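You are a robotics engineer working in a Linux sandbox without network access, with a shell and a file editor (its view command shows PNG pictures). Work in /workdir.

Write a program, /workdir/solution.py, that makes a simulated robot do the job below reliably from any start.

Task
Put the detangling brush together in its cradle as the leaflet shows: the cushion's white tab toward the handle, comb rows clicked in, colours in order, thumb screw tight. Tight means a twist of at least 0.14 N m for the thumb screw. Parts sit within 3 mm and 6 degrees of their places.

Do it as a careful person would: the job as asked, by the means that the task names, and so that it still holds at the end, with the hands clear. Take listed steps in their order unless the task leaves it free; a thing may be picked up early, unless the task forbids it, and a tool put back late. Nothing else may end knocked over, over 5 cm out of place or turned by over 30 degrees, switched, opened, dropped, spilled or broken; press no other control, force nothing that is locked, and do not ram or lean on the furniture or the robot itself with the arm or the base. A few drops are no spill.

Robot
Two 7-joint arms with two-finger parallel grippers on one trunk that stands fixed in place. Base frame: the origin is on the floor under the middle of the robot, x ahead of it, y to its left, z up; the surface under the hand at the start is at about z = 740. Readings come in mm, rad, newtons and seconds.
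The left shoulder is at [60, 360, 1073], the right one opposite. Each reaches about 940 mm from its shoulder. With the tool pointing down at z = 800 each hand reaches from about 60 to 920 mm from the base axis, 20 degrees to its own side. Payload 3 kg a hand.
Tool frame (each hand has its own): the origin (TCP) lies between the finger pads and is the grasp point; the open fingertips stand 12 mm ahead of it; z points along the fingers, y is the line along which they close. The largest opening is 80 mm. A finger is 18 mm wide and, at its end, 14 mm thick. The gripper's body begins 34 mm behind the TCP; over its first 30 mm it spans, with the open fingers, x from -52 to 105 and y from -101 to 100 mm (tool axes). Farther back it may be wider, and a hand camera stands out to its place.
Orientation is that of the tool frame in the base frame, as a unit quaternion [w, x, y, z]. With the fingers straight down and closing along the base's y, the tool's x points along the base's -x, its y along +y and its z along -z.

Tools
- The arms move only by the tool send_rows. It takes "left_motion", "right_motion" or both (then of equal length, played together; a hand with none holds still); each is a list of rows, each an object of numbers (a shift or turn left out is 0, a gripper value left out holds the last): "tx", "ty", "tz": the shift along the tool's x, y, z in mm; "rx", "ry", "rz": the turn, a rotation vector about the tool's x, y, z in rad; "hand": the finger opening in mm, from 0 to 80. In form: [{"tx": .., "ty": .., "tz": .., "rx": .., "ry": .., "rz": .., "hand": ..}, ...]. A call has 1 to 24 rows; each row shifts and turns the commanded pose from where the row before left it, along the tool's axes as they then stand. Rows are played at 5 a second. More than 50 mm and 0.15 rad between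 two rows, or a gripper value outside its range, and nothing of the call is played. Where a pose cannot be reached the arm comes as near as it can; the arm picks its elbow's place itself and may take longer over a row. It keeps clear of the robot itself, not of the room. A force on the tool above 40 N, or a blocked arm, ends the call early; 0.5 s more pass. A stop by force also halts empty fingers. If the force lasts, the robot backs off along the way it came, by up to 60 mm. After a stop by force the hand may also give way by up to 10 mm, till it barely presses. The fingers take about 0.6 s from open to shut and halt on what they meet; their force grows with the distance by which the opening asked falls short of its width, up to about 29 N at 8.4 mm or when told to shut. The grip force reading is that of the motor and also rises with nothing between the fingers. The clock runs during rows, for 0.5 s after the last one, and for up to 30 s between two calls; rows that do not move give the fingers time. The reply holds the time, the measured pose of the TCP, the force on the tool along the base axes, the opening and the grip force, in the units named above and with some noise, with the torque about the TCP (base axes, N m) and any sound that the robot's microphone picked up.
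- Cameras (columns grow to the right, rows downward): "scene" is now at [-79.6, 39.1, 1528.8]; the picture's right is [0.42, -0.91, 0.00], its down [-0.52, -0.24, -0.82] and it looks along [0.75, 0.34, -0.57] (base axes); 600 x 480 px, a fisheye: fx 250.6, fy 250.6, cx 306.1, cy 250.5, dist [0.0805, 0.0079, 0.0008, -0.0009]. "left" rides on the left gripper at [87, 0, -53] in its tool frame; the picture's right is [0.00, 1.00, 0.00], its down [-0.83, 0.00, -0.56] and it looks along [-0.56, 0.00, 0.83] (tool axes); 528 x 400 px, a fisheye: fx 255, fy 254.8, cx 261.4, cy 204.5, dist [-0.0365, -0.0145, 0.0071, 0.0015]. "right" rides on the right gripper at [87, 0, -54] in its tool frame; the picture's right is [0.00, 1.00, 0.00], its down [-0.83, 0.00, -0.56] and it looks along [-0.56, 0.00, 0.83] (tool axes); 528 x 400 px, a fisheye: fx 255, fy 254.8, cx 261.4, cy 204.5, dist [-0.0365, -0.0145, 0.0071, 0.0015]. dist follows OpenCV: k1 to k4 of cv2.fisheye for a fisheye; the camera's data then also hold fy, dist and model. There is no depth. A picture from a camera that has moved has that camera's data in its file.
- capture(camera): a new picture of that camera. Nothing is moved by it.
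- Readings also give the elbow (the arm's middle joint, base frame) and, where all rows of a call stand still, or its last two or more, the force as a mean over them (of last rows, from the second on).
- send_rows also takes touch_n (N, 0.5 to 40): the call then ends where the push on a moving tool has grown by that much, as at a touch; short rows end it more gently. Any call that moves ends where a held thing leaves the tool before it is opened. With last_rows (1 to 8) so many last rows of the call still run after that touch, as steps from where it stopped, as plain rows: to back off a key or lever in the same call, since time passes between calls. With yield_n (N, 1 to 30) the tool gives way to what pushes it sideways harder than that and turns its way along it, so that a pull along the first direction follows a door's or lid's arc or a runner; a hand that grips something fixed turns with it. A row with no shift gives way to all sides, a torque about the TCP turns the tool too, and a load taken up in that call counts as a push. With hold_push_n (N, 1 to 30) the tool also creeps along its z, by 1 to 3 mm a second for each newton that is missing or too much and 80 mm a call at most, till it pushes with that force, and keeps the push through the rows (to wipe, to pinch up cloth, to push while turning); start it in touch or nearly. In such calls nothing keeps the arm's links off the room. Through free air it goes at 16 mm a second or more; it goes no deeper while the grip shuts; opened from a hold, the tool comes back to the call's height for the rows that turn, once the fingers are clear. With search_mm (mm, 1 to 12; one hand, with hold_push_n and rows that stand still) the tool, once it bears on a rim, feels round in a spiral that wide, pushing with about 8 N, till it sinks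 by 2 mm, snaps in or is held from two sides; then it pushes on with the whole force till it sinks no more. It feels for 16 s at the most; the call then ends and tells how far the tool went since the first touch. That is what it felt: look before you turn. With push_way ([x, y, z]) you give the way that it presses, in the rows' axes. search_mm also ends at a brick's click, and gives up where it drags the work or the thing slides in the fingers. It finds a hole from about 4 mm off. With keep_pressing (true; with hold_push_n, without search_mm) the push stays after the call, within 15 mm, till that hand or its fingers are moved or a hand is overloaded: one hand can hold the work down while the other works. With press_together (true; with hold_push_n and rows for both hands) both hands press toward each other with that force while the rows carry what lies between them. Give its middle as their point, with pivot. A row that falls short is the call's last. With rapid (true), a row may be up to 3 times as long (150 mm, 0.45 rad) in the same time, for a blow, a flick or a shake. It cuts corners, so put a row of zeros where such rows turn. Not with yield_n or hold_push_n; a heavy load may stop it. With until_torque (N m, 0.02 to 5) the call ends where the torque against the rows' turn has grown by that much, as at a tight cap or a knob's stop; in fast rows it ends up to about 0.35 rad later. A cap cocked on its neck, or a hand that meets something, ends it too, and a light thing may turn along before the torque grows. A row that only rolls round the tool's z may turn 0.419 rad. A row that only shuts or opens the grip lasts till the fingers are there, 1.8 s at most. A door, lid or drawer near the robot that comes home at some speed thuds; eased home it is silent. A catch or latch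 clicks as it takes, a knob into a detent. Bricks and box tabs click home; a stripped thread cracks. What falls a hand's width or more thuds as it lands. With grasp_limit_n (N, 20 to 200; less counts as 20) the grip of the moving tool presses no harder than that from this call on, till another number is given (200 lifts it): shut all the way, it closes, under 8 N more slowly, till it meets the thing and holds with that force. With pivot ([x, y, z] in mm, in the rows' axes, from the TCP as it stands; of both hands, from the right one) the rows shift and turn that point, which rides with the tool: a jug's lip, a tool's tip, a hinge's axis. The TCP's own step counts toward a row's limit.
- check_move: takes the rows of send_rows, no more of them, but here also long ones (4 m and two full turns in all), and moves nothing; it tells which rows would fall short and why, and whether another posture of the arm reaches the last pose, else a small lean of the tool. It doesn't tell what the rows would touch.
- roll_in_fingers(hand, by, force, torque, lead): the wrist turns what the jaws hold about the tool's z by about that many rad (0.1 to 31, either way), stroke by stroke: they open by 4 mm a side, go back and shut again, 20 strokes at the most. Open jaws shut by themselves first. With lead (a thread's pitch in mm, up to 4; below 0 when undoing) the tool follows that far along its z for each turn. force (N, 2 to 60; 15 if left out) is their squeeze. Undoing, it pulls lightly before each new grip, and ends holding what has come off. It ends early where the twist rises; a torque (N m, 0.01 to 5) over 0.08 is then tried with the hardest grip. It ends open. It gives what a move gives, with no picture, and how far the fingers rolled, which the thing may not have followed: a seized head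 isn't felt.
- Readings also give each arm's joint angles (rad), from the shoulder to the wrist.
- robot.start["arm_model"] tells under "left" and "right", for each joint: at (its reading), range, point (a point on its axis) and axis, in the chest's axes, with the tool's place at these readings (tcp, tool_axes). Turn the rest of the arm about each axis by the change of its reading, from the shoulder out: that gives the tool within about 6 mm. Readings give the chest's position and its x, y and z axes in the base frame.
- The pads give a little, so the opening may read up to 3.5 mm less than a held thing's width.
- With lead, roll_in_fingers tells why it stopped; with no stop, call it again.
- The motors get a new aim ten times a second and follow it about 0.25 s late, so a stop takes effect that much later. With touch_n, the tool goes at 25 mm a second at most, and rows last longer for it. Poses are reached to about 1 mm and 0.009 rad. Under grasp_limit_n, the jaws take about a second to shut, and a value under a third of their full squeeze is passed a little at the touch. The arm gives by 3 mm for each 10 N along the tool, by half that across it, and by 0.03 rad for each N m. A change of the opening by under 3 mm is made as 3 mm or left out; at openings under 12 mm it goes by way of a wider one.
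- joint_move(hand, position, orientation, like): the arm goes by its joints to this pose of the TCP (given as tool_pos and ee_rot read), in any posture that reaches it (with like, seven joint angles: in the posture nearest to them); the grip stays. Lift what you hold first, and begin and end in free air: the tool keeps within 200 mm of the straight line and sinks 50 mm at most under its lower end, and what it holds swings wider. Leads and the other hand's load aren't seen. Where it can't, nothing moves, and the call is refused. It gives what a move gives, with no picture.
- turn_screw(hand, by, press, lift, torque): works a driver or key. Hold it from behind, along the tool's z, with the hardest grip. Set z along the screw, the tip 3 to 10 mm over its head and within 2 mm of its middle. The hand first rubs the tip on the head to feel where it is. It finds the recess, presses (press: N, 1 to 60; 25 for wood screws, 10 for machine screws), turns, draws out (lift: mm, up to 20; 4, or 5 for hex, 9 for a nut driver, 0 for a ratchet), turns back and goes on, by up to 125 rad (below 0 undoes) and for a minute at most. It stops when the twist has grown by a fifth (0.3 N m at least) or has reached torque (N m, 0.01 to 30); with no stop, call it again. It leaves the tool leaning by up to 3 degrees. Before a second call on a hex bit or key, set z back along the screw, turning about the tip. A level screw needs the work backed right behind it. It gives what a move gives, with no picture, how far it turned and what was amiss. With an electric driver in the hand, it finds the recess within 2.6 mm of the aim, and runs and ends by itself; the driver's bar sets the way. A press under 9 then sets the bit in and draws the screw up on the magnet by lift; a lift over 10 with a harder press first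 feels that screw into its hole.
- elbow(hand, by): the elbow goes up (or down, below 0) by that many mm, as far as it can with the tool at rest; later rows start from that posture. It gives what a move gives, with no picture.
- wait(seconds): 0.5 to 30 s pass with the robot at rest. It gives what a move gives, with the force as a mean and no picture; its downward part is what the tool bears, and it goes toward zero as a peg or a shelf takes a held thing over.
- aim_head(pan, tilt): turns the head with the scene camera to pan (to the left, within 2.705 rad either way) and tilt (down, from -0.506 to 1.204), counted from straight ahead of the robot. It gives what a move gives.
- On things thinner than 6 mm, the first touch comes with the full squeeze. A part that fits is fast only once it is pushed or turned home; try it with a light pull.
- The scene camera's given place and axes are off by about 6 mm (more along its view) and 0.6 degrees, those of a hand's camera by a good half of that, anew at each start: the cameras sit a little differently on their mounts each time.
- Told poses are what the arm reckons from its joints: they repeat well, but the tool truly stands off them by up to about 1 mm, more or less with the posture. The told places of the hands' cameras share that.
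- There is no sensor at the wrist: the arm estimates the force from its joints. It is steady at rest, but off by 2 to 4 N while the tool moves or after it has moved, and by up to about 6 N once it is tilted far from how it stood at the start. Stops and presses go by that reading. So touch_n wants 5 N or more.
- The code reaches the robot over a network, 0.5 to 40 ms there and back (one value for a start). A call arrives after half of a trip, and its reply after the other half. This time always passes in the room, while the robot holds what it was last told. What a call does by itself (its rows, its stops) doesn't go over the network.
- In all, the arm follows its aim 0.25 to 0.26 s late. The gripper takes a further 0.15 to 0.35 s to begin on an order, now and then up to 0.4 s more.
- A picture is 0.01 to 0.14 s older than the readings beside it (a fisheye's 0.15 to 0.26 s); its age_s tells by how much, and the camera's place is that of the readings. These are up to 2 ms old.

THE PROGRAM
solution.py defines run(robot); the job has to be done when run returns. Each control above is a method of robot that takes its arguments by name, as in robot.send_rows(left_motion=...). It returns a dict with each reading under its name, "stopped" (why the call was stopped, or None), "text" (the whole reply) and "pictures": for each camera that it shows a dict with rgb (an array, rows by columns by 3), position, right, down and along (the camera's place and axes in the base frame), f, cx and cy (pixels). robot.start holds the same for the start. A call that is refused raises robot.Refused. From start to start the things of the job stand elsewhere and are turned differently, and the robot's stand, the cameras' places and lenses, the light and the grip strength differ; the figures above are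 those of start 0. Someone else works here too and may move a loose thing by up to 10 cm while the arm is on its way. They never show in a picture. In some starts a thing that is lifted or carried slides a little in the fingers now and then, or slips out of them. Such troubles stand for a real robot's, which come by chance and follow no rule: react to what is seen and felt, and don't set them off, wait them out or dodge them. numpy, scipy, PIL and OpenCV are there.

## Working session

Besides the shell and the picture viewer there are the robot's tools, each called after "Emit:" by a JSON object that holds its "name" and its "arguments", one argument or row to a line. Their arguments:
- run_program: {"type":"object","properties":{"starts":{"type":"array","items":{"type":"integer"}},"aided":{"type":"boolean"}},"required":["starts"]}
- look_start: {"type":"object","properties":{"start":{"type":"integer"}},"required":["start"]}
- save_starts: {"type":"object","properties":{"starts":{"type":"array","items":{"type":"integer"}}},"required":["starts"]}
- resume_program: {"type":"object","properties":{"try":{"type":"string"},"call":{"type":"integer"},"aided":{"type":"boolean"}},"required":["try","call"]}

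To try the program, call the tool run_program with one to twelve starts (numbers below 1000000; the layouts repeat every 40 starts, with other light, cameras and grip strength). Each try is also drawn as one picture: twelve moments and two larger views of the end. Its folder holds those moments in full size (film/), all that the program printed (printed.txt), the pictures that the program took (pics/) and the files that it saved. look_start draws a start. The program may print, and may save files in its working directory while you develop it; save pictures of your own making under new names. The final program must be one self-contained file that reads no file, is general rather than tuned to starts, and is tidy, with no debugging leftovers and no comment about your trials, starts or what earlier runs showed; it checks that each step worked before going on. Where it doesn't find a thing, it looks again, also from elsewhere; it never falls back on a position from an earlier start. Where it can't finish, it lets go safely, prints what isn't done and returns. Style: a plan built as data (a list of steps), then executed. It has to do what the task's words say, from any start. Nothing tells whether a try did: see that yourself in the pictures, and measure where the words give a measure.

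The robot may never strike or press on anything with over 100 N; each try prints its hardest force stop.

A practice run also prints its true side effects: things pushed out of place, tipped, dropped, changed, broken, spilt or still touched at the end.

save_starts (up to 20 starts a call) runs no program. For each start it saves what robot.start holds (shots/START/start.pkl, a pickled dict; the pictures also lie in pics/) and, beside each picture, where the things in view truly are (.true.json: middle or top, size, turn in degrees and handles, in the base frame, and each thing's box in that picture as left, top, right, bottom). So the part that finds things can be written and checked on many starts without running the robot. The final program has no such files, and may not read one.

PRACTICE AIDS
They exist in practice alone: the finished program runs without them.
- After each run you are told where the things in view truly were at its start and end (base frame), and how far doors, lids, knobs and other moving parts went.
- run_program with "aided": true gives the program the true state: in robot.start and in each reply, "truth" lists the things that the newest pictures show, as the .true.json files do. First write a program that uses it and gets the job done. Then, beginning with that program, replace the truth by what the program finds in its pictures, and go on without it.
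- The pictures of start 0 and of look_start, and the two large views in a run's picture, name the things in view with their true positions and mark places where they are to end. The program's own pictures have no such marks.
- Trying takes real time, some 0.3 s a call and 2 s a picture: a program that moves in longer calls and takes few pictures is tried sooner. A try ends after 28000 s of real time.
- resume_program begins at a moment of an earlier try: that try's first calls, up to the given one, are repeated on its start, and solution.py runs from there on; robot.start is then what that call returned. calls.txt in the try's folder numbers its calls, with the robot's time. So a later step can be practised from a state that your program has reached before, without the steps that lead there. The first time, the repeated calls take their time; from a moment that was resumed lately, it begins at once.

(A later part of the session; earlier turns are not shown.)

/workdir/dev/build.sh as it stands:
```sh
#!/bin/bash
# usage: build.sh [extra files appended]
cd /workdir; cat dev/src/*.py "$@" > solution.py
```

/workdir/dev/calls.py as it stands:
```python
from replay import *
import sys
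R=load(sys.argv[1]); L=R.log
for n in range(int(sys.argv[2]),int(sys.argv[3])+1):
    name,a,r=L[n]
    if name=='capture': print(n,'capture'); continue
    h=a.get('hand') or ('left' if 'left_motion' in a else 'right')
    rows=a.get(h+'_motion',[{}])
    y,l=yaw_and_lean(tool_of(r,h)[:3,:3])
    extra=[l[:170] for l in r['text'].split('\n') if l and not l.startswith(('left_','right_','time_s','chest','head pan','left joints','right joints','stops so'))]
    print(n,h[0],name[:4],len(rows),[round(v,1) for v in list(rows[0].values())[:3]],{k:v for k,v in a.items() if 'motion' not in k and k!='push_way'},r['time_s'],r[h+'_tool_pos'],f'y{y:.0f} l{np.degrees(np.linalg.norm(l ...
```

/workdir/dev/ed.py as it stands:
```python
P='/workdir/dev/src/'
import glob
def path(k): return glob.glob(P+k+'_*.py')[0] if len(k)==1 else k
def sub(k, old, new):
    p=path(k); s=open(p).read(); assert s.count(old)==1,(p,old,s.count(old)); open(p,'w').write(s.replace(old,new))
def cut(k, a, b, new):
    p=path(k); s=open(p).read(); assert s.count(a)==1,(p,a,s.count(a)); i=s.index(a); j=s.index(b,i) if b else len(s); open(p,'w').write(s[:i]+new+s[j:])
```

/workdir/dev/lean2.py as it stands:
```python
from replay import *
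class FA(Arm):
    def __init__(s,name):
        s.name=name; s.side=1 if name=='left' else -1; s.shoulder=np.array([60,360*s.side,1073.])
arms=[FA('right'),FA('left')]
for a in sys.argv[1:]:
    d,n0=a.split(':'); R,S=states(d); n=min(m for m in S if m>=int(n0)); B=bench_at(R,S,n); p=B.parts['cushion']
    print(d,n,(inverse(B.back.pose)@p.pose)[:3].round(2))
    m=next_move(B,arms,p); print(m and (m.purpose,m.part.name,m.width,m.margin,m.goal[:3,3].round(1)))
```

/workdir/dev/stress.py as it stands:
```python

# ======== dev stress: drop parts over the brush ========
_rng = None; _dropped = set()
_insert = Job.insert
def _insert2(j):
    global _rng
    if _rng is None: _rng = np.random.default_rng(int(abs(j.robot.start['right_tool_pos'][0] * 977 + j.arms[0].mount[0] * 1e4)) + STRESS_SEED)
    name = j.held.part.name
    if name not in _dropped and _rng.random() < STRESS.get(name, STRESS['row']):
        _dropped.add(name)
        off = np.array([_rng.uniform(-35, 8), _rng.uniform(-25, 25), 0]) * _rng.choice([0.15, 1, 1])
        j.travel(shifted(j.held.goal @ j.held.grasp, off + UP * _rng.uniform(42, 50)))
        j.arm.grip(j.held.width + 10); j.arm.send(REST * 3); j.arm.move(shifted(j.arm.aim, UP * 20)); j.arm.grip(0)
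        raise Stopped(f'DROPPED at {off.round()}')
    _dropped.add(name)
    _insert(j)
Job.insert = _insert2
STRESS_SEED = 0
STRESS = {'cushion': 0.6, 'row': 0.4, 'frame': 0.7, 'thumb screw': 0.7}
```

```bash
cd /workdir; for d in runs/038_*; do echo "== $d"; grep -E '^[^# ]|approach (shift|fit|drag|tip)|pick ->|40 N \(the' $d/trace.txt | grep -v '^The brush\|^END\|-> tight' | sed -E 's/^put the cushion in, tab toward the handle: /!/; s/#[0-9]+ t[0-9]+ approach //; s/ov [0-9.]+ sup [0-9.]+ nv[0-9]//; s/\[[^]]*\] r/r/; s/; the commanded.*//' | cut -c1-120 | tr '\n' '|' | sed 's/|   #[0-9]* pick -> / /g' | tr '|' '\n' | tail -n +2 > /tmp/o.txt; case $d in *157|*161) cat /tmp/o.txt;; *) grep -E 'w43|^!' /tmp/o.txt | grep -v DROPPED;; esac; done
```

```text
== runs/038_start149
!the right arm was stopped: stopped in row 7 (right hand): the held thing left the tool
shift right w43 m5.0 lean 19 cushion r0/35  err [ 0.9 -1.3  0.3] ttilt 34 op 41.0
!the right arm was stopped: stopped in row 3 (right hand): the held thing left the tool
== runs/038_start152
!the right arm was stopped: stopped in row 11 (right hand): the held thing left the tool
shift right w43 m5.0 lean 21 cushion r0/37  err [1.2 0.4 0. ] ttilt 36 op 41.2
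shift right w43 m5.0 lean 13 cushion r0/35  err [0.8 0.5 0.8] ttilt 34 op 40.8
== runs/038_start156
!the right arm was stopped: stopped in row 5 (right hand): the held thing left the tool
shift right w43 m5.0 lean 18 cushion r0/34  err [0.5 0.1 0.1] ttilt 33 op 41.4
!the right arm was stopped: stopped in row 1 (right hand): the held thing left the tool
shift right w43 m5.0 lean 2 cushion r0/24  err [ 0.8 -0.3  0.2] ttilt 22 op 41.1
== runs/038_start157
!DROPPED at [-38.  33.   0.]
shift right w43 m5.0 lean 16 cushion r0/38  err [ 0.4  0.2 -0. ] ttilt 37 op 40.6
fit right w41 m5.0 lean 0 cushion r0/0  err [-0.   1.1  0.3] ttilt 0 op 38.4
!DROPPED at [-29.  17.   0.]
shift right w43 m3.5 lean 21 cushion r0/43  err [0.  0.8 0.3] ttilt 42 op 40.6
fit right w41 m5.0 lean 0 cushion r0/0  err [-0.1  1.   0.4] ttilt 0 op 38.4
!DROPPED at [42. 18.  0.]
shift right w43 m5.0 lean 19 cushion r0/35  err [ 0.2 -0.1  0.9] ttilt 34 op 41.0
fit right w41 m5.0 lean 0 cushion r0/0  err [0.9 0.6 0.3] ttilt 0 op 38.4
!DROPPED at [ 41. -12.   0.]
drag right w0 m5.0 lean 0 cushion r0/34  err [0.3 1.  0.1] ttilt 33
      #257 send_rows {'hold_push_n': 8} [632.2, -89.4, 778.6] F [-0.7, -1.9, -2.6] op 9.9 ['stops so far: 1, the hardest
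!the right arm was stopped: stopped in row 6 (right hand): the force on the tool passed its limit at 40 N (the readings 
shift right w21.2 m5.0 lean 10 thumb screw r0/0  err [ 0.9  1.4 -0.4] ttilt 90 op 20.8
shift right w36.5 m5.0 lean 0 orange row r0/0  err [0.7 1.2 0.3] ttilt 90 op 36.2
shift right w36.5 m2.5 lean 0 yellow row r0/0  err [-0.4  1.1  0.3] ttilt 90 op 36.2
shift left w56 m5.0 lean 10 frame r0/0  err [0.2 0.2 0.2] ttilt 0 op 55.0
!there is no room to take the cushion
shift right w41 m1.5 lean 23 cushion r0/23  err [ 0.6 -0.   0.4] ttilt 23 op 38.4
fit right w41 m5.0 lean 0 cushion r0/0  err [-0.5  0.4  0.4] ttilt 0 op 38.4
== runs/038_start158
shift right w43 m5.0 lean 20 cushion r0/42  err [-1.4  0.3  0. ] ttilt 42 op 41.2
shift right w43 m5.0 lean 14 cushion r0/36  err [-0.8  0.7  0.4] ttilt 35 op 41.2
== runs/038_start159
shift right w43 m5.0 lean 21 cushion r0/37  err [ 1.2 -0.6  0.5] ttilt 36 op 40.9
== runs/038_start160
!the right arm was stopped: stopped in row 11 (right hand): the held thing left the tool
shift right w43 m5.0 lean 20 cushion r0/36  err [-0.  -0.1 -0.8] ttilt 36 op 41.5
== runs/038_start161
!DROPPED at [-45.  32.   0.]
shift right w41 m3.5 lean 30 cushion r0/30  err [-0.1 -0.7  0.3] ttilt 30 op 38.6
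fit right w41 m5.0 lean 0 cushion r0/0  err [-0.2 -0.6  0.5] ttilt 0 op 38.6
!DROPPED at [-45. -14.   0.]
drag right w0 m5.0 lean 0 cushion r0/34  err [ 0.4 -0.5  0.3] ttilt 33
!the cushion was not felt where it was seen
drag right w0 m5.0 lean 0 cushion r0/31  err [ 0.2 -1.3  0.7] ttilt 31
drag right w0 m5.0 lean 0 cushion r0/13  err [-0.1 -0.3  0.1] ttilt 13
!the cushion was not felt where it was seen
drag right w0 m5.0 lean 0 cushion r0/13  err [-0.  -0.4  0. ] ttilt 13
drag right w0 m5.0 lean 0 cushion r0/0  err [ 0.  -0.2  0.4] ttilt 0
drag right w0 m5.0 lean 0 cushion r0/0  err [0.4 0.  0.4] ttilt 0
      #224 send_rows {'hold_push_n': 8} [560.3, -124.3, 764.0] F [0.2, -0.7, 3.0] op 10.2 ['stops so far: 1, the hardest
!the right arm was stopped: stopped in row 3 (right hand): the force on the tool passed its limit at 40 N (the readings 
drag right w0 m5.0 lean 0 cushion r0/0  err [ 0.4 -0.9  0.4] ttilt 0
      #241 send_rows {'hold_push_n': 8} [554.6, -114.2, 764.1] F [2.3, 1.3, 2.1] op 0.0 ['stops so far: 2, the hardest a
!the right arm was stopped: stopped in row 6 (right hand): the force on the tool passed its limit at 40 N (the readings 
drag right w0 m5.0 lean 0 cushion r0/0  err [-0.4 -0.7  0.4] ttilt 0
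      #258 send_rows {'hold_push_n': 8} [552.7, -107.6, 764.3] F [0.5, -0.7, 1.6] op 0.0 ['stops so far: 3, the hardest 
!the right arm was stopped: stopped in row 6 (right hand): the force on the tool passed its limit at 40 N (the readings 
fit right w41 m1.5 lean 0 cushion r0/0  err [-0.2 -0.4  0.4] ttilt 0 op 38.6
!DROPPED at [-22.  23.   0.]
fit right w41 m5.0 lean 1 cushion r0/1  err [-0.3 -0.3  0.4] ttilt 0 op 38.6
!DROPPED at [-41.  28.   0.]
shift right w43 m5.0 lean 19 cushion r0/32  err [-0.  -0.   0.3] ttilt 32 op 41.2
fit right w41 m5.0 lean 0 cushion r0/0  err [-0.4 -0.7  0.4] ttilt 0 op 38.6
```

```bash
cd /workdir && grep -nE 'approach|inspect|TOUCH|hold_push' runs/038_start161/trace.txt | sed -n '12,45p' | cut -c1-190; ./py dev/calls.py 038_start161 218 226 | cut -c1-200; ./py dev/calls.py 038_start161 236 242 | cut -c1-200
```

```text
37:      #162 send_rows {'hold_push_n': 8} [580.6, -120.5, 773.6] F [0.4, 0.7, 2.4] op 0.0 []
38:   #169 inspect -> cushion [ 580.9 -134.3  751.1] r0/13 ov 0.78 sup 0.88 nv2 err [-0.1 -0.3  0.1] ttilt 13
39:#169 t298 approach drag right w0 m5.0 lean 0 cushion [ 580.9 -134.3  751.1] r0/13 ov 0.78 sup 0.88 nv2 err [-0.1 -0.3  0.1] ttilt 13
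42:   #188 inspect -> cushion [ 581.  -134.4  751. ] r0/13 ov 0.78 sup 0.88 nv2 err [-0.  -0.4  0. ] ttilt 13
43:#188 t336 approach drag right w0 m5.0 lean 0 cushion [ 581.  -134.4  751. ] r0/13 ov 0.78 sup 0.88 nv2 err [-0.  -0.4  0. ] ttilt 13
44:      #194 send_rows {'touch_n': 6.0} [598.0, -131.9, 772.8] F [0.9, 0.4, 4.0] op 0.0 ['stopped in row 10 (right hand): TOUCH']
45:      #195 send_rows {'hold_push_n': 8} [571.0, -116.6, 767.3] F [0.7, 0.4, 1.9] op 0.0 []
46:   #202 inspect -> cushion [ 574.  -130.2  746.4] r0/0 ov 0.86 sup 0.86 nv2 err [ 0.  -0.2  0.4] ttilt 0
47:#202 t366 approach drag right w0 m5.0 lean 0 cushion [ 574.  -130.2  746.4] r0/0 ov 0.86 sup 0.86 nv2 err [ 0.  -0.2  0.4] ttilt 0
48:      #208 send_rows {'touch_n': 6.0} [574.5, -131.3, 764.2] F [1.0, 0.3, 2.2] op 0.0 ['stopped in row 10 (right hand): TOUCH']
49:      #209 send_rows {'hold_push_n': 8} [547.2, -125.4, 763.8] F [4.4, -4.1, 10.2] op 0.0 []
50:   #217 inspect -> cushion [ 562.4 -126.   746.4] r0/0 ov 0.89 sup 0.93 nv2 err [0.4 0.  0.4] ttilt 0
51:#217 t394 approach drag right w0 m5.0 lean 0 cushion [ 562.4 -126.   746.4] r0/0 ov 0.89 sup 0.93 nv2 err [0.4 0.  0.4] ttilt 0
52:      #223 send_rows {'touch_n': 6.0} [561.9, -128.0, 764.2] F [-0.5, 0.3, 2.2] op 0.0 ['stopped in row 10 (right hand): TOUCH']
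53:      #224 send_rows {'hold_push_n': 8} [560.3, -124.3, 764.0] F [0.2, -0.7, 3.0] op 10.2 ['stops so far: 1, the hardest at 40 N', 'stopped in row 3 (right hand): the force on the tool pa
56:   #234 inspect -> cushion [ 562.4 -124.9  746.4] r0/0 ov 0.89 sup 0.93 nv2 err [ 0.4 -0.9  0.4] ttilt 0
57:#234 t424 approach drag right w0 m5.0 lean 0 cushion [ 562.4 -124.9  746.4] r0/0 ov 0.89 sup 0.93 nv2 err [ 0.4 -0.9  0.4] ttilt 0
58:      #240 send_rows {'touch_n': 6.0} [562.4, -126.3, 764.2] F [0.9, 1.2, 1.8] op 0.0 ['stops so far: 1, the hardest at 40 N', 'stopped in row 10 (right hand): TOUCH']
59:      #241 send_rows {'hold_push_n': 8} [554.6, -114.2, 764.1] F [2.3, 1.3, 2.1] op 0.0 ['stops so far: 2, the hardest at 40 N', 'stopped in row 6 (right hand): the force on the tool pass
62:   #251 inspect -> cushion [ 560.6 -120.7  746.4] r0/0 ov 0.89 sup 0.92 nv2 err [-0.4 -0.7  0.4] ttilt 0
63:#251 t455 approach drag right w0 m5.0 lean 0 cushion [ 560.6 -120.7  746.4] r0/0 ov 0.89 sup 0.92 nv2 err [-0.4 -0.7  0.4] ttilt 0
64:      #257 send_rows {'touch_n': 6.0} [560.7, -122.2, 764.2] F [-0.7, 0.9, 2.4] op 0.0 ['stops so far: 2, the hardest at 40 N', 'stopped in row 11 (right hand): TOUCH']
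65:      #258 send_rows {'hold_push_n': 8} [552.7, -107.6, 764.3] F [0.5, -0.7, 1.6] op 0.0 ['stops so far: 3, the hardest at 40 N', 'stopped in row 6 (right hand): the force on the tool pas
68:   #268 inspect -> cushion [ 557.8 -113.4  746.4] r0/0 ov 0.89 sup 0.90 nv2 err [-0.2 -0.4  0.4] ttilt 0
69:#268 t486 approach fit right w41 m1.5 lean 0 cushion [ 557.8 -113.4  746.4] r0/0 ov 0.89 sup 0.90 nv2 err [-0.2 -0.4  0.4] ttilt 0
75:   #297 inspect -> cushion [ 618.7 -111.3  768.4] r0/1 ov 0.89 sup 0.86 nv3 err [-0.3 -0.3  0.4] ttilt 0
76:#297 t536 approach fit right w41 m5.0 lean 1 cushion [ 618.7 -111.3  768.4] r0/1 ov 0.89 sup 0.86 nv3 err [-0.3 -0.3  0.4] ttilt 0
82:   #324 inspect -> cushion [ 596.  -106.   758.3] r0/32 ov 0.90 sup 0.86 nv3 err [-0.  -0.   0.3] ttilt 32
83:#324 t583 approach shift right w43 m5.0 lean 19 cushion [ 596.  -106.   758.3] r0/32 ov 0.90 sup 0.86 nv3 err [-0.  -0.   0.3] ttilt 32
85:   #344 inspect -> cushion [ 476.6 -262.7  746.4] r0/0 ov 0.83 sup 0.92 nv2 err [-0.4 -0.7  0.4] ttilt 0
86:#344 t619 approach fit right w41 m5.0 lean 0 cushion [ 476.6 -262.7  746.4] r0/0 ov 0.83 sup 0.92 nv2 err [-0.4 -0.7  0.4] ttilt 0
90:      #361 send_rows {'touch_n': 6.0} [642.2, -131.8, 778.3] F [0.4, 0.1, 2.2] op 38.6 ['stops so far: 3, the hardest at 40 N', 'stopped in row 12 (right hand): TOUCH']
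92:      #364 send_rows {'hold_push_n': 10.0} [641.9, -132.4, 775.9] F [-2.2, -0.5, 8.7] op 38.6 ['stops so far: 3, the hardest at 40 N']
218 r send 4 [0.5, 0.2, 5.6] {} 399.6 [562.2, -127.2, 794.2] y75 l0 [0.7, 1.6, 1.5] 0.0  
219 r send 2 [0.0] {} 400.5 [562.1, -127.3, 794.3] y75 l0 [0.7, 1.7, 1.4] 0.0  
220 capture
221 r send 1 [0.2, -0.0, 4.0] {} 403.8 [562.0, -127.8, 789.9] y75 l0 [0.4, 0.8, 2.0] 0.0  
222 r send 7 [-0.0, -0.0, 2.9] {'touch_n': 6.0} 405.7 [561.9, -127.8, 770.2] y75 l0 [-0.1, 0.5, 1.2] 0.0  
223 r send 11 [-0.0, -0.0, 0.9] {'touch_n': 6.0} 408.2 [561.9, -128.0, 764.2] y75 l0 [-0.5, 0.3, 2.2] 0.0 ["stopped in row 10 (right hand): the force on the tool changed by as much as was asked; the c
224 r send 8 [-2.6, 2.7, 0.0] {'hold_push_n': 8} 409.3 [560.3, -124.3, 764.0] y75 l0 [0.2, -0.7, 3.0] 10.2 ['stopped in row 3 (right hand): the force on the tool passed its limit at 40 N (the readings
225 r send 3 [0.0, 0.0, -8.3] {} 410.4 [560.0, -124.2, 789.2] y75 l0 [1.1, 0.1, 1.8] 0.0  
226 r send 3 [0.1, -0.0, -37.1] {} 411.5 [559.5, -124.1, 899.9] y75 l0 [0.4, -0.6, 1.8] 0.0  
236 r send 2 [0.0] {} 430.5 [562.8, -126.1, 794.3] y75 l0 [1.4, -0.5, 2.1] 0.0  
237 capture
238 r send 1 [0.3, 0.2, 4.0] {} 433.7 [563.1, -126.2, 790.3] y75 l0 [1.2, -0.9, 1.2] 0.0  
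239 r send 7 [0.0, 0.0, 2.9] {'touch_n': 6.0} 435.6 [563.0, -126.5, 770.4] y75 l0 [0.6, 0.9, 2.1] 0.0  
240 r send 11 [0.0, 0.0, 0.9] {'touch_n': 6.0} 438.1 [562.4, -126.3, 764.2] y75 l0 [0.9, 1.2, 1.8] 0.0 ["stopped in row 10 (right hand): the force on the tool changed by as much as was asked; the comm
241 r send 8 [-2.6, 2.7, 0.0] {'hold_push_n': 8} 439.7 [554.6, -114.2, 764.1] y75 l0 [2.3, 1.3, 2.1] 0.0 ['stopped in row 6 (right hand): the force on the tool passed its limit at 40 N (the readings a
242 r send 3 [0.0, 0.0, -8.3] {} 440.8 [554.9, -114.1, 789.6] y75 l0 [1.6, 0.9, 1.2] 0.0  
```

```bash
cd /workdir && cat > /tmp/e.py <<'EOF'
from ed import sub
sub('c', """                  for height, width, depth, cost in ((8.5, 41, 1.5, 5), (2.45, 45, 6, 0), (2.45, 45, 2.5, 9))
""", """                  for height, width, depth, cost in ((8.5, 41, 1.5, 5), (8.5, 41, -1, 20), (2.45, 45, 6, 0),
                                                     (2.45, 45, 2.5, 9))
""")
EOF
./py /tmp/e.py && ./py dev/lean2.py 038_start161:203 038_start161:218 038_start161:140 038_start157:252 ; sed -e 's/off = np.array(.*/off = np.array([_rng.uniform(-55, -15) if _rng.random() < 0.7 else _rng.uniform(-15, 50), _rng.uniform(-45, 45), 0])/' -e "s/^STRESS = .*/STRESS = {'cushion': 0.0, 'row': 0.5, 'frame': 0.9, 'thumb screw': 0.9}/" dev/stress.py > dev/stress3.py; dev/build.sh dev/trace.py dev/stress3.py; python3 -m py_compile solution.py
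```

```text
038_start161 205 [[  1.    -0.    -0.    -5.28]
 [  0.     1.     0.   -66.8 ]
 [  0.    -0.     1.     0.19]]
('shift', 'cushion', 41, 1.5, array([ 470.8, -260.2,  740.3]))
038_start161 220 [[  1.    -0.01  -0.    -9.59]
 [  0.01   1.     0.   -78.41]
 [  0.    -0.     1.     0.22]]
('shift', 'cushion', 41, 3.5, array([ 470.8, -260.2,  740.3]))
038_start161 142 [[  1.     0.04  -0.03   2.27]
 [ -0.05   0.83  -0.56 -43.88]
 [ -0.     0.56   0.83  12.06]]
('drag', 'cushion', 0, 5.0, array([ 570.9, -120.4,  752.1]))
038_start157 253 [[ 1.    0.01  0.   23.88]
 [-0.01  0.83  0.56 43.35]
 [ 0.01 -0.56  0.83 11.78]]
('drag', 'cushion', 0, 5.0, array([655.6, -28.2, 751.8]))
```

```bash
cd /workdir && cat > /tmp/e.py <<'EOF'
from ed import sub
sub('c', """for roll, depth in ((16, 2.5), (22, 5)) for side""", """for roll, depth in ((12, 0.5), (16, 2.5), (22, 5)) for side""")
EOF
./py /tmp/e.py && ./py dev/lean2.py 038_start161:140 038_start157:252 | grep '^('; awk 'length>120' dev/src/*.py; dev/build.sh dev/trace.py dev/stress3.py; python3 -m py_compile solution.py
```

```text
('shift', 'cushion', 43, 5.0, array([ 470.8, -260.2,  744.2]))
('shift', 'cushion', 43, 5.0, array([ 421.5, -209.1,  744.1]))
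```

Emit:
{"name": "run_program", "arguments": {
  "starts": [162,163,164,165,166,167,168,169],
  "aided": true
}}

```text
start 162: the program ran to its end; ended at 1123 s after 612 calls; force stops 0; side effects: none; picture: runs/039_start162/film.png
truly, at the start (base frame, mm): brush cushion middle [471.0, 32.0, 746.0], turned 148.0 degrees; brush frame middle [647.0, 121.0, 744.0], turned -9.0 degrees; red comb row middle [587.0, -254.0, 744.0], turned 30.0 degrees; orange comb row middle [741.0, -251.0, 744.0], turned -175.0 degrees; yellow comb row middle [773.0, 148.0, 744.0], turned -171.0 degrees; green comb row middle [629.0, 127.0, 747.0], turned -147.0 degrees; blue comb row middle [659.0, -151.0, 744.0], turned -163.0 degrees; thumb screw middle [783.0, 1.0, 751.0], turned -97.0 degrees; thumb nut middle [566.0, -372.0, 747.0], turned -90.0 degrees; brush back middle [591.0, -88.0, 755.0], turned -90.0 degrees; thumb nut middle [626.0, -372.0, 747.0], turned -90.0 degrees; crank middle [723.0, -364.0, 759.0], turned -5.0 degrees; hair towel middle [702.0, 339.0, 761.0], its own corners [[778.0, 415.0, 743.0], [710.0, 358.0, 743.0], [563.0, 393.0, 778.0], [666.0, 216.0, 746.0]], 28% lying open; mill stand middle [631.0, -502.0, 810.0], turned -90.0 degrees; leaflet middle [926.0, -33.0, 873.0], turned -90.0 degrees; bridge bar middle [746.0, -502.0, 745.0], turned -87.0 degrees
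truly, at the end (base frame, mm): brush cushion middle [590.0, -33.0, 763.0], turned -90.0 degrees; brush frame middle [441.0, 129.0, 744.0], turned -90.0 degrees; red comb row middle [590.0, 1.0, 777.0], turned -90.0 degrees; orange comb row middle [590.0, -15.0, 777.0], turned -91.0 degrees; yellow comb row middle [590.0, -31.0, 777.0], turned -90.0 degrees; green comb row middle [378.0, 70.0, 758.0], turned 89.0 degrees; blue comb row middle [659.0, -151.0, 744.0], turned -163.0 degrees; thumb screw middle [783.0, 1.0, 751.0], turned -97.0 degrees; thumb nut middle [566.0, -372.0, 747.0], turned -90.0 degrees; mill stand middle [631.0, -502.0, 810.0], turned -90.0 degrees; thumb nut middle [626.0, -372.0, 747.0], turned -90.0 degrees; coarse sieve middle [566.0, -652.0, 753.0], turned -90.0 degrees
FAILED 10 troubles

start 163: the program ran to its end; ended at 2002 s after 1058 calls; force stops 0; side effects: none; picture: runs/039_start163/film.png
truly, at the start (base frame, mm): brush cushion middle [671.0, 39.0, 746.0], turned 80.0 degrees; brush frame middle [785.0, 58.0, 744.0], turned 10.0 degrees; red comb row middle [823.0, -224.0, 744.0], turned 123.0 degrees; orange comb row middle [715.0, -323.0, 744.0], turned 87.0 degrees; yellow comb row middle [520.0, 64.0, 744.0], turned 76.0 degrees; green comb row middle [590.0, 90.0, 744.0], turned 129.0 degrees; blue comb row middle [499.0, -30.0, 744.0], turned 104.0 degrees; thumb screw middle [770.0, -144.0, 755.0], turned -102.0 degrees; thumb nut middle [616.0, -422.0, 747.0], turned -90.0 degrees; thumb nut middle [676.0, -422.0, 747.0], turned -90.0 degrees; hair towel middle [752.0, 289.0, 761.0], its own corners [[828.0, 365.0, 743.0], [760.0, 308.0, 743.0], [613.0, 343.0, 778.0], [716.0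, 167.0, 746.0]], 28% lying open; crank middle [773.0, -413.0, 759.0], turned -5.0 degrees; brush back middle [641.0, -138.0, 755.0], turned -90.0 degrees; mill stand middle [681.0, -552.0, 810.0], turned -90.0 degrees; bridge bar middle [796.0, -552.0, 745.0], turned -87.0 degrees
truly, at the end (base frame, mm): brush cushion middle [642.0, -83.0, 763.0], turned -90.0 degrees; brush frame middle [643.0, -93.0, 766.0], turned -90.0 degrees; red comb row middle [642.0, -49.0, 777.0], turned -90.0 degrees; orange comb row middle [642.0, -65.0, 777.0], turned 91.0 degrees; yellow comb row middle [642.0, -81.0, 777.0], turned -90.0 degrees; green comb row middle [642.0, -97.0, 777.0], turned -90.0 degrees; blue comb row middle [642.0, -113.0, 777.0], turned -90.0 degrees; thumb screw middle [642.0, -145.0, 769.0], turned -173.0 degrees; thumb nut middle [616.0, -422.0, 747.0], turned -90.0 degrees; thumb nut middle [676.0, -422.0, 747.0], turned -90.0 degrees
TIGHT 8 troubles

start 164: the program ran to its end; ended at 2285 s after 1289 calls; force stops 0; side effects: none; picture: runs/039_start164/film.png
truly, at the start (base frame, mm): brush cushion middle [416.0, -30.0, 746.0], turned -177.0 degrees; brush frame middle [700.0, 158.0, 744.0], turned 2.0 degrees; red comb row middle [724.0, -268.0, 744.0], turned 172.0 degrees; orange comb row middle [623.0, -282.0, 744.0], turned 139.0 degrees; yellow comb row middle [580.0, 102.0, 744.0], turned -17.0 degrees; green comb row middle [737.0, 79.0, 744.0], turned -30.0 degrees; blue comb row middle [454.0, 143.0, 744.0], turned 42.0 degrees; thumb screw middle [777.0, -52.0, 751.0], turned 10.0 degrees; brush back middle [591.0, -88.0, 755.0], turned -90.0 degrees; hair towel middle [701.0, 339.0, 761.0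], its own corners [[778.0, 415.0, 743.0], [710.0, 358.0, 743.0], [563.0, 393.0, 778.0], [666.0, 217.0, 746.0]], 28% lying open; thumb nut middle [566.0, -372.0, 747.0], turned -90.0 degrees; thumb nut middle [626.0, -372.0, 747.0], turned -90.0 degrees; crank middle [723.0, -363.0, 759.0], turned -5.0 degrees; leaflet middle [924.0, -23.0, 873.0], turned -93.0 degrees; mill stand middle [631.0, -502.0, 810.0], turned -90.0 degrees; mini blender base middle [739.0, 547.0, 782.0], turned -90.0 degrees
truly, at the end (base frame, mm): brush cushion middle [592.0, -33.0, 763.0], turned -90.0 degrees; brush frame middle [593.0, -43.0, 766.0], turned -90.0 degrees; red comb row middle [592.0, 1.0, 777.0], turned -90.0 degrees; orange comb row middle [592.0, -15.0, 777.0], turned -90.0 degrees; yellow comb row middle [592.0, -31.0, 777.0], turned -90.0 degrees; green comb row middle [592.0, -47.0, 777.0], turned -91.0 degrees; blue comb row middle [592.0, -63.0, 777.0], turned -90.0 degrees; thumb screw middle [592.0, -95.0, 769.0], turned -84.0 degrees; thumb nut middle [566.0, -372.0, 747.0], turned -90.0 degrees; mill stand middle [631.0, -502.0, 810.0], turned -90.0 degrees; thumb nut middle [626.0, -372.0, 747.0], turned -90.0 degrees; coarse sieve middle [566.0, -652.0, 753.0], turned -90.0 degrees
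TIGHT 7 troubles

start 165: the program ran to its end; ended at 1929 s after 1037 calls; force stops 0; side effects: none; picture: runs/039_start165/film.png
truly, at the start (base frame, mm): brush cushion middle [404.0, 174.0, 746.0], turned -143.0 degrees; brush frame middle [678.0, 206.0, 744.0], turned -1.0 degrees; red comb row middle [692.0, -199.0, 744.0], turned 35.0 degrees; orange comb row middle [644.0, 31.0, 748.0], turned -15.0 degrees; yellow comb row middle [740.0, 153.0, 744.0], turned 59.0 degrees; green comb row middle [751.0, -24.0, 747.0], turned 0.0 degrees; blue comb row middle [701.0, 275.0, 744.0], turned 158.0 degrees; thumb screw middle [690.0, -71.0, 751.0], turned -170.0 degrees; brush back middle [591.0, 12.0, 755.0], turned -90.0 degrees; thumb nut middle [566.0, -272.0, 747.0], turned -90.0 degrees; thumb nut middle [626.0, -272.0, 747.0], turned -90.0 degrees; crank middle [723.0, -264.0, 759.0], turned -5.0 degrees; hair towel middle [702.0, 439.0, 761.0], its own corners [[778.0, 515.0, 743.0], [710.0, 458.0, 743.0], [563.0, 493.0, 778.0], [666.0, 316.0, 746.0]], 28% lying open; mill stand middle [631.0, -402.0, 810.0], turned -90.0 degrees
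truly, at the end (base frame, mm): brush cushion middle [592.0, 66.0, 763.0], turned -90.0 degrees; brush frame middle [593.0, 56.0, 766.0], turned -90.0 degrees; red comb row middle [592.0, 100.0, 777.0], turned -90.0 degrees; orange comb row middle [592.0, 84.0, 777.0], turned 91.0 degrees; yellow comb row middle [592.0, 68.0, 777.0], turned -90.0 degrees; green comb row middle [592.0, 52.0, 777.0], turned -90.0 degrees; blue comb row middle [592.0, 36.0, 777.0], turned -90.0 degrees; thumb screw middle [592.0, 5.0, 769.0], turned 122.0 degrees; coarse sieve middle [566.0, -552.0, 753.0], turned -90.0 degrees; mill stand middle [631.0, -402.0, 810.0], turned -90.0 degrees; thumb nut middle [566.0, -272.0, 747.0], turned -90.0 degrees; fine sieve middle [656.0, -552.0, 753.0], turned -90.0 degrees; thumb nut middle [626.0, -272.0, 747.0], turned -90.0 degrees
TIGHT 10 troubles

start 166: the program ran to its end; ended at 2377 s after 1230 calls; force stops 0; side effects: none; picture: runs/039_start166/film.png
truly, at the start (base frame, mm): brush cushion middle [539.0, 93.0, 746.0], turned 2.0 degrees; brush frame middle [783.0, 93.0, 744.0], turned -2.0 degrees; red comb row middle [849.0, -317.0, 744.0], turned -100.0 degrees; orange comb row middle [657.0, -364.0, 744.0], turned 104.0 degrees; yellow comb row middle [659.0, 65.0, 744.0], turned -102.0 degrees; green comb row middle [562.0, -101.0, 744.0], turned 162.0 degrees; blue comb row middle [721.0, -27.0, 745.0], turned 173.0 degrees; thumb screw middle [731.0, -172.0, 751.0], turned -105.0 degrees; thumb nut middle [616.0, -422.0, 747.0], turned -90.0 degrees; thumb nut middle [676.0, -422.0, 747.0], turned -90.0 degrees; brush back middle [641.0, -138.0, 755.0], turned -90.0 degrees; hair towel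 middle [752.0, 289.0, 761.0], its own corners [[828.0, 365.0, 743.0], [760.0, 308.0, 743.0], [613.0, 343.0, 778.0], [716.0, 167.0, 746.0]], 28% lying open; crank middle [773.0, -413.0, 759.0], turned -5.0 degrees; mill stand middle [681.0, -552.0, 810.0], turned -90.0 degrees
truly, at the end (base frame, mm): brush cushion middle [640.0, -85.0, 763.0], turned -90.0 degrees; brush frame middle [640.0, -96.0, 766.0], turned -90.0 degrees; red comb row middle [640.0, -51.0, 777.0], turned -89.0 degrees; orange comb row middle [640.0, -67.0, 777.0], turned -89.0 degrees; yellow comb row middle [640.0, -83.0, 777.0], turned -90.0 degrees; green comb row middle [640.0, -99.0, 777.0], turned -90.0 degrees; blue comb row middle [640.0, -115.0, 777.0], turned 90.0 degrees; thumb screw middle [641.0, -146.0, 769.0], turned -20.0 degrees; thumb nut middle [616.0, -422.0, 747.0], turned -90.0 degrees; thumb nut middle [676.0, -422.0, 747.0], turned -90.0 degrees
TIGHT 12 troubles

start 167: the program ran to its end; ended at 1686 s after 885 calls; force stops 0; side effects: none; picture: runs/039_start167/film.png
truly, at the start (base frame, mm): brush cushion middle [701.0, 177.0, 746.0], turned 1.0 degrees; brush frame middle [723.0, 104.0, 744.0], turned 2.0 degrees; red comb row middle [581.0, 148.0, 744.0], turned 49.0 degrees; orange comb row middle [796.0, 176.0, 744.0], turned -28.0 degrees; yellow comb row middle [785.0, 51.0, 744.0], turned -133.0 degrees; green comb row middle [506.0, 7.0, 744.0], turned -134.0 degrees; blue comb row middle [744.0, -208.0, 744.0], turned -34.0 degrees; thumb screw middle [810.0, -58.0, 751.0], turned -176.0 degrees; hair towel middle [701.0, 339.0, 761.0], its own corners [[778.0, 415.0, 743.0], [710.0, 358.0, 743.0], [563.0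, 393.0, 778.0], [666.0, 217.0, 746.0]], 28% lying open; brush back middle [591.0, -88.0, 755.0], turned -90.0 degrees; thumb nut middle [566.0, -372.0, 747.0], turned -90.0 degrees; thumb nut middle [626.0, -372.0, 747.0], turned -90.0 degrees; mini blender base middle [739.0, 547.0, 782.0], turned -90.0 degrees; crank middle [723.0, -363.0, 759.0], turned -5.0 degrees
truly, at the end (base frame, mm): brush cushion middle [592.0, -33.0, 763.0], turned -90.0 degrees; brush frame middle [592.0, -43.0, 766.0], turned -90.0 degrees; red comb row middle [592.0, 1.0, 777.0], turned -89.0 degrees; orange comb row middle [592.0, -15.0, 777.0], turned -90.0 degrees; yellow comb row middle [592.0, -31.0, 777.0], turned -92.0 degrees; green comb row middle [592.0, -47.0, 777.0], turned -90.0 degrees; blue comb row middle [592.0, -63.0, 777.0], turned -91.0 degrees; thumb screw middle [592.0, -95.0, 769.0], turned -24.0 degrees; thumb nut middle [566.0, -372.0, 747.0], turned -90.0 degrees; mill stand middle [631.0, -502.0, 810.0], turned -90.0 degrees; thumb nut middle [626.0, -372.0, 747.0], turned -90.0 degrees; coarse sieve middle [566.0, -652.0, 753.0], turned -90.0 degrees
TIGHT 4 troubles

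start 168: the program ran to its end; ended at 2755 s after 1387 calls; force stops 1, the hardest at 40 N; side effects: none; picture: runs/039_start168/film.png
truly, at the start (base frame, mm): brush cushion middle [487.0, 190.0, 746.0], turned -57.0 degrees; brush frame middle [671.0, 211.0, 744.0], turned 146.0 degrees; red comb row middle [797.0, 146.0, 744.0], turned -37.0 degrees; orange comb row middle [542.0, 284.0, 744.0], turned -164.0 degrees; yellow comb row middle [740.0, -158.0, 744.0], turned 124.0 degrees; green comb row middle [557.0, -168.0, 744.0], turned -70.0 degrees; blue comb row middle [665.0, -87.0, 744.0], turned -174.0 degrees; thumb screw middle [758.0, 36.0, 751.0], turned 80.0 degrees; hair towel middle [701.0, 439.0, 761.0], its own corners [[778.0, 515.0, 743.0], [710.0, 458.0, 743.0], [563.0, 493.0, 778.0], [666.0, 317.0, 746.0]], 28% lying open; thumb nut middle [566.0, -272.0, 747.0], turned -90.0 degrees; thumb nut middle [626.0, -272.0, 747.0], turned -90.0 degrees; mill stand middle [631.0, -402.0, 810.0], turned -90.0 degrees; crank middle [723.0, -263.0, 759.0], turned -5.0 degrees; brush back middle [591.0, 12.0, 755.0], turned -90.0 degrees; bridge bar middle [746.0, -402.0, 745.0], turned -87.0 degrees; mini blender base middle [739.0, 647.0, 782.0], turned -90.0 degrees
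truly, at the end (base frame, mm): brush cushion middle [592.0, 67.0, 763.0], turned -90.0 degrees; brush frame middle [592.0, 57.0, 766.0], turned -91.0 degrees; red comb row middle [592.0, 101.0, 777.0], turned -90.0 degrees; orange comb row middle [592.0, 85.0, 777.0], turned -90.0 degrees; yellow comb row middle [592.0, 69.0, 777.0], turned -90.0 degrees; green comb row middle [592.0, 53.0, 777.0], turned 91.0 degrees; blue comb row middle [592.0, 37.0, 777.0], turned -91.0 degrees; thumb screw middle [592.0, 5.0, 769.0], turned 157.0 degrees; coarse sieve middle [566.0, -552.0, 753.0], turned -90.0 degrees; mill stand middle [631.0, -402.0, 810.0], turned -90.0 degrees; thumb nut middle [566.0, -272.0, 747.0], turned -90.0 degrees; fine sieve middle [656.0, -552.0, 753.0], turned -90.0 degrees; thumb nut middle [626.0, -272.0, 747.0], turned -90.0 degrees
TIGHT 13 troubles

start 169: the program ran to its end; ended at 712 s after 335 calls; force stops 0; side effects: none; picture: runs/039_start169/film.png
truly, at the start (base frame, mm): brush cushion middle [514.0, 123.0, 746.0], turned 104.0 degrees; brush frame middle [680.0, 107.0, 744.0], turned -20.0 degrees; red comb row middle [768.0, -159.0, 744.0], turned -155.0 degrees; orange comb row middle [786.0, 92.0, 744.0], turned -91.0 degrees; yellow comb row middle [534.0, -95.0, 748.0], turned 157.0 degrees; green comb row middle [772.0, -90.0, 744.0], turned 150.0 degrees; blue comb row middle [657.0, -20.0, 744.0], turned 147.0 degrees; thumb screw middle [780.0, -15.0, 751.0], turned 141.0 degrees; thumb nut middle [566.0, -372.0, 747.0], turned -90.0 degrees; thumb nut middle [626.0, -372.0, 747.0], turned -90.0 degrees; hair towel middle [701.0, 339.0, 761.0], its own corners [[778.0, 415.0,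 743.0], [710.0, 358.0, 743.0], [563.0, 393.0, 778.0], [666.0, 217.0, 746.0]], 28% lying open; brush back middle [591.0, -88.0, 755.0], turned -90.0 degrees; crank middle [723.0, -363.0, 759.0], turned -5.0 degrees; mill stand middle [631.0, -502.0, 810.0], turned -90.0 degrees; bridge bar middle [746.0, -502.0, 745.0], turned -87.0 degrees; leaflet middle [928.0, -50.0, 873.0], turned -89.0 degrees
truly, at the end (base frame, mm): brush cushion middle [591.0, -33.0, 763.0], turned -90.0 degrees; brush frame middle [482.0, 50.0, 744.0], turned -135.0 degrees; red comb row middle [663.0, -57.0, 746.0], turned -103.0 degrees; orange comb row middle [786.0, 92.0, 744.0], turned -91.0 degrees; yellow comb row middle [401.0, -12.0, 744.0], turned -89.0 degrees; green comb row middle [442.0, 129.0, 744.0], turned -90.0 degrees; blue comb row middle [665.0, -21.0, 745.0], turned -112.0 degrees; thumb screw middle [538.0, 149.0, 751.0], turned 180.0 degrees; thumb nut middle [566.0, -372.0, 747.0], turned -90.0 degrees; mill stand middle [631.0, -502.0, 810.0], turned -90.0 degrees; thumb nut middle [626.0, -372.0, 747.0], turned -90.0 degrees; coarse sieve middle [566.0, -652.0, 753.0], turned -90.0 degrees
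FAILED 9 troubles
```

```bash
cd /workdir; for s in 162 169; do echo "== $s"; grep -vE 'TOUCH|sight:|pick ->|sits ->|hold_push' runs/039_start$s/trace.txt | sed -E 's/ov [0-9.]+ sup [0-9.]+ nv[0-9]//; s/; the commanded.*//' | tail -n 36 | head -n 27 | cut -c1-170; done; for s in 163 164 165 166 167 168; do echo "== $s"; grep -v '^[# ]' runs/039_start$s/trace.txt | grep -v 'DROPPED\|^END\|^The brush' | sed -E 's/; the commanded.*//; s/stopped in row [0-9]+ //' | cut -c1-150 | uniq -c; done
```

```text
== 162
   #413 inspect -> green row [627.8 126.4 748.8] r0/15  err [-1.2 -0.6  1.8] ttilt 75
#413 t710 approach shift right w36.5 m3.5 lean 10 green row [627.8 126.4 748.8] r0/15  err [-1.2 -0.6  1.8] ttilt 75
click the green comb row in: the fingers did not close on the green row as expected
#425 t740 lay_back op 44.0 held False
   #438 inspect -> green row [618.4 129.9 747.5] r0/13  err [-0.6 -1.1  0.5] ttilt 77
   #448 inspect -> frame [640.2 125.1 744.7] r0/0  err [ 0.2 -0.9  0.7] ttilt 0
#448 t789 approach shift right w56 m5.0 lean 0 frame [640.2 125.1 744.7] r0/0  err [ 0.2 -0.9  0.7] ttilt 0
#467 t834 approach shift right w36.5 m5.0 lean 0 green row [618.4 129.9 747.5] r0/13  err [-1.6 -0.1  3.5] ttilt 90
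   #470 approach -> REPLAN green row [619.5 130.2 746.7] r0/2  err [-0.5  0.2  2.7] ttilt 90
#470 t837 approach shift right w36.5 m5.0 lean 2 green row [619.5 130.2 746.7] r0/2  err [-0.5  0.2  2.7] ttilt 90
#483 t864 approach tip right w36.5 m5.0 lean 51 green row [ 421.3 -160.7  744.8] r0/0  err [-0.7  1.3  0.8] ttilt 90
#497 t886 approach fit right w36.5 m5.0 lean 0 green row [ 421.3 -160.7  757. ] r1/0  err [ 1.3  1.3 -0. ] ttilt 0
click the green comb row in: DROPPED at [-33.  39.   0.]
#513 t906 lay_back op 0.0 held True
#518 t914 seek green row
   #535 seek -> green row [ 710.7 -358.8  757. ] r1/0  err [ 332.7 -428.8   -1. ] ttilt 90
   #544 inspect -> green row [ 712.8 -364.6  755.6] r0/37  err [ 334.8 -434.6   -2.4] ttilt 90
click the green comb row in: there is no room to take the green row
#544 t954 lay_back op 80.0 held False
   #557 inspect -> green row [ 712.6 -364.9  756.2] r0/35  err [ 334.6 -434.9   -1.8] ttilt 90
click the green comb row in: there is no room to take the green row
#557 t987 lay_back op 80.0 held False
   #570 inspect -> green row [ 714.  -364.2  753.8] r0/32  err [ 336.  -434.2   -4.2] ttilt 90
click the green comb row in: there is no room to take the green row
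#570 t1021 lay_back op 80.0 held False
   #583 inspect -> green row [ 712.9 -365.7  755.3] r0/33  err [ 334.9 -435.7   -2.7] ttilt 90
click the green comb row in: there is no room to take the green row
== 169
#148 t251 approach fit right w36.5 m5.0 lean 0 red row [ 401.6 -160.7  756.6] r1/0  err [-0.4  2.3 -0.4] ttilt 0
click the red comb row in: DROPPED at [ 30. -40.   0.]
#163 t271 lay_back op 0.0 held True
#168 t278 seek red row
   #171 seek -> red row [665.3 -56.4 744.4] r0/0  err [ 2.3  0.6 -1.6] ttilt 102
   #177 inspect -> red row [664.  -56.8 746.3] r0/12  err [1.  0.2 0.3] ttilt 102
   #183 inspect -> green row [772.4 -89.7 744.4] r0/0  err [0.4 0.3 0.4] ttilt 90
#183 t319 approach shift right w36.5 m5.0 lean 0 green row [772.4 -89.7 744.4] r0/0  err [0.4 0.3 0.4] ttilt 90
   #204 inspect -> yellow row [534.5 -94.3 748.3] r0/18  err [0.5 0.7 0.3] ttilt 74
#204 t371 approach shift right w36.5 m2.5 lean 20 yellow row [534.5 -94.3 748.3] r0/18  err [0.5 0.7 0.3] ttilt 74
   #225 inspect -> thumb screw [780.9 -13.7 750.7] r0/0  err [ 0.9  1.3 -0.3] ttilt 90
#225 t425 approach shift right w21.2 m5.0 lean 30 thumb screw [780.9 -13.7 750.7] r0/0  err [ 0.9  1.3 -0.3] ttilt 90
   #251 inspect -> frame [680.3 107.5 744.3] r0/0  err [0.3 0.5 0.3] ttilt 0
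#251 t490 approach shift right w56 m5.0 lean 0 frame [680.3 107.5 744.3] r0/0  err [0.3 0.5 0.3] ttilt 0
click the red comb row in: there is no room to take the red row
#269 t535 lay_back op 64.2 held False
   #279 inspect -> red row [664.  -56.8 746.6] r0/13  err [1.  0.2 0.6] ttilt 102
click the red comb row in: there is no room to take the red row
#279 t558 lay_back op 80.2 held False
   #289 inspect -> red row [664.  -56.7 746.3] r0/12  err [1.  0.3 0.3] ttilt 102
click the red comb row in: there is no room to take the red row
#289 t585 lay_back op 80.2 held False
   #299 inspect -> red row [663.8 -56.2 745.8] r0/13  err [ 0.8  0.8 -0.2] ttilt 102
click the red comb row in: there is no room to take the red row
#299 t614 lay_back op 80.2 held False
   #309 inspect -> red row [664.  -56.8 746.5] r0/14  err [1.  0.2 0.5] ttilt 102
click the red comb row in: there is no room to take the red row
== 163
      1 lay the frame on: the right arm was stopped: (right hand): the force on the tool changed by as much as was asked
      1 lay the frame on: the fingers did not close on the frame as expected
== 164
      1 click the orange comb row in: the right arm was stopped: (right hand): the held thing left the tool
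      4 set the thumb screw in its hole: the thumb screw did not get to its place
== 165
      1 click the orange comb row in: the right arm was stopped: (right hand): the held thing left the tool
      1 click the orange comb row in: the orange row has slid in the fingers
      1 lay the held part down: the right arm was stopped: (right hand): the held thing left the tool
      1 click the green comb row in: the right arm was stopped: (right hand): the held thing left the tool
      1 lay the frame on: the right arm was stopped: (right hand): the held thing left the tool
== 166
      1 click the green comb row in: the right arm was stopped: (right hand): the held thing left the tool
      2 click the blue comb row in: the right arm was stopped: (right hand): the held thing left the tool
      1 set the thumb screw in its hole: the right arm was stopped: (right hand): the held thing left the tool
      1 set the thumb screw in its hole: the thumb screw did not get to its place
      1 set the thumb screw in its hole: the right arm was stopped: (right hand): the held thing left the tool
== 167
      1 click the red comb row in: the right arm was stopped: (right hand): the held thing left the tool
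== 168
      2 click the orange comb row in: the orange row did not get to its place
      2 click the yellow comb row in: the right arm was stopped: (right hand): the held thing left the tool
      1 lay the frame on: the fingers did not close on the frame as expected
      1 lay the frame on: the frame has slid in the fingers
      1 set the thumb screw in its hole: the hand fell short of its pose
```

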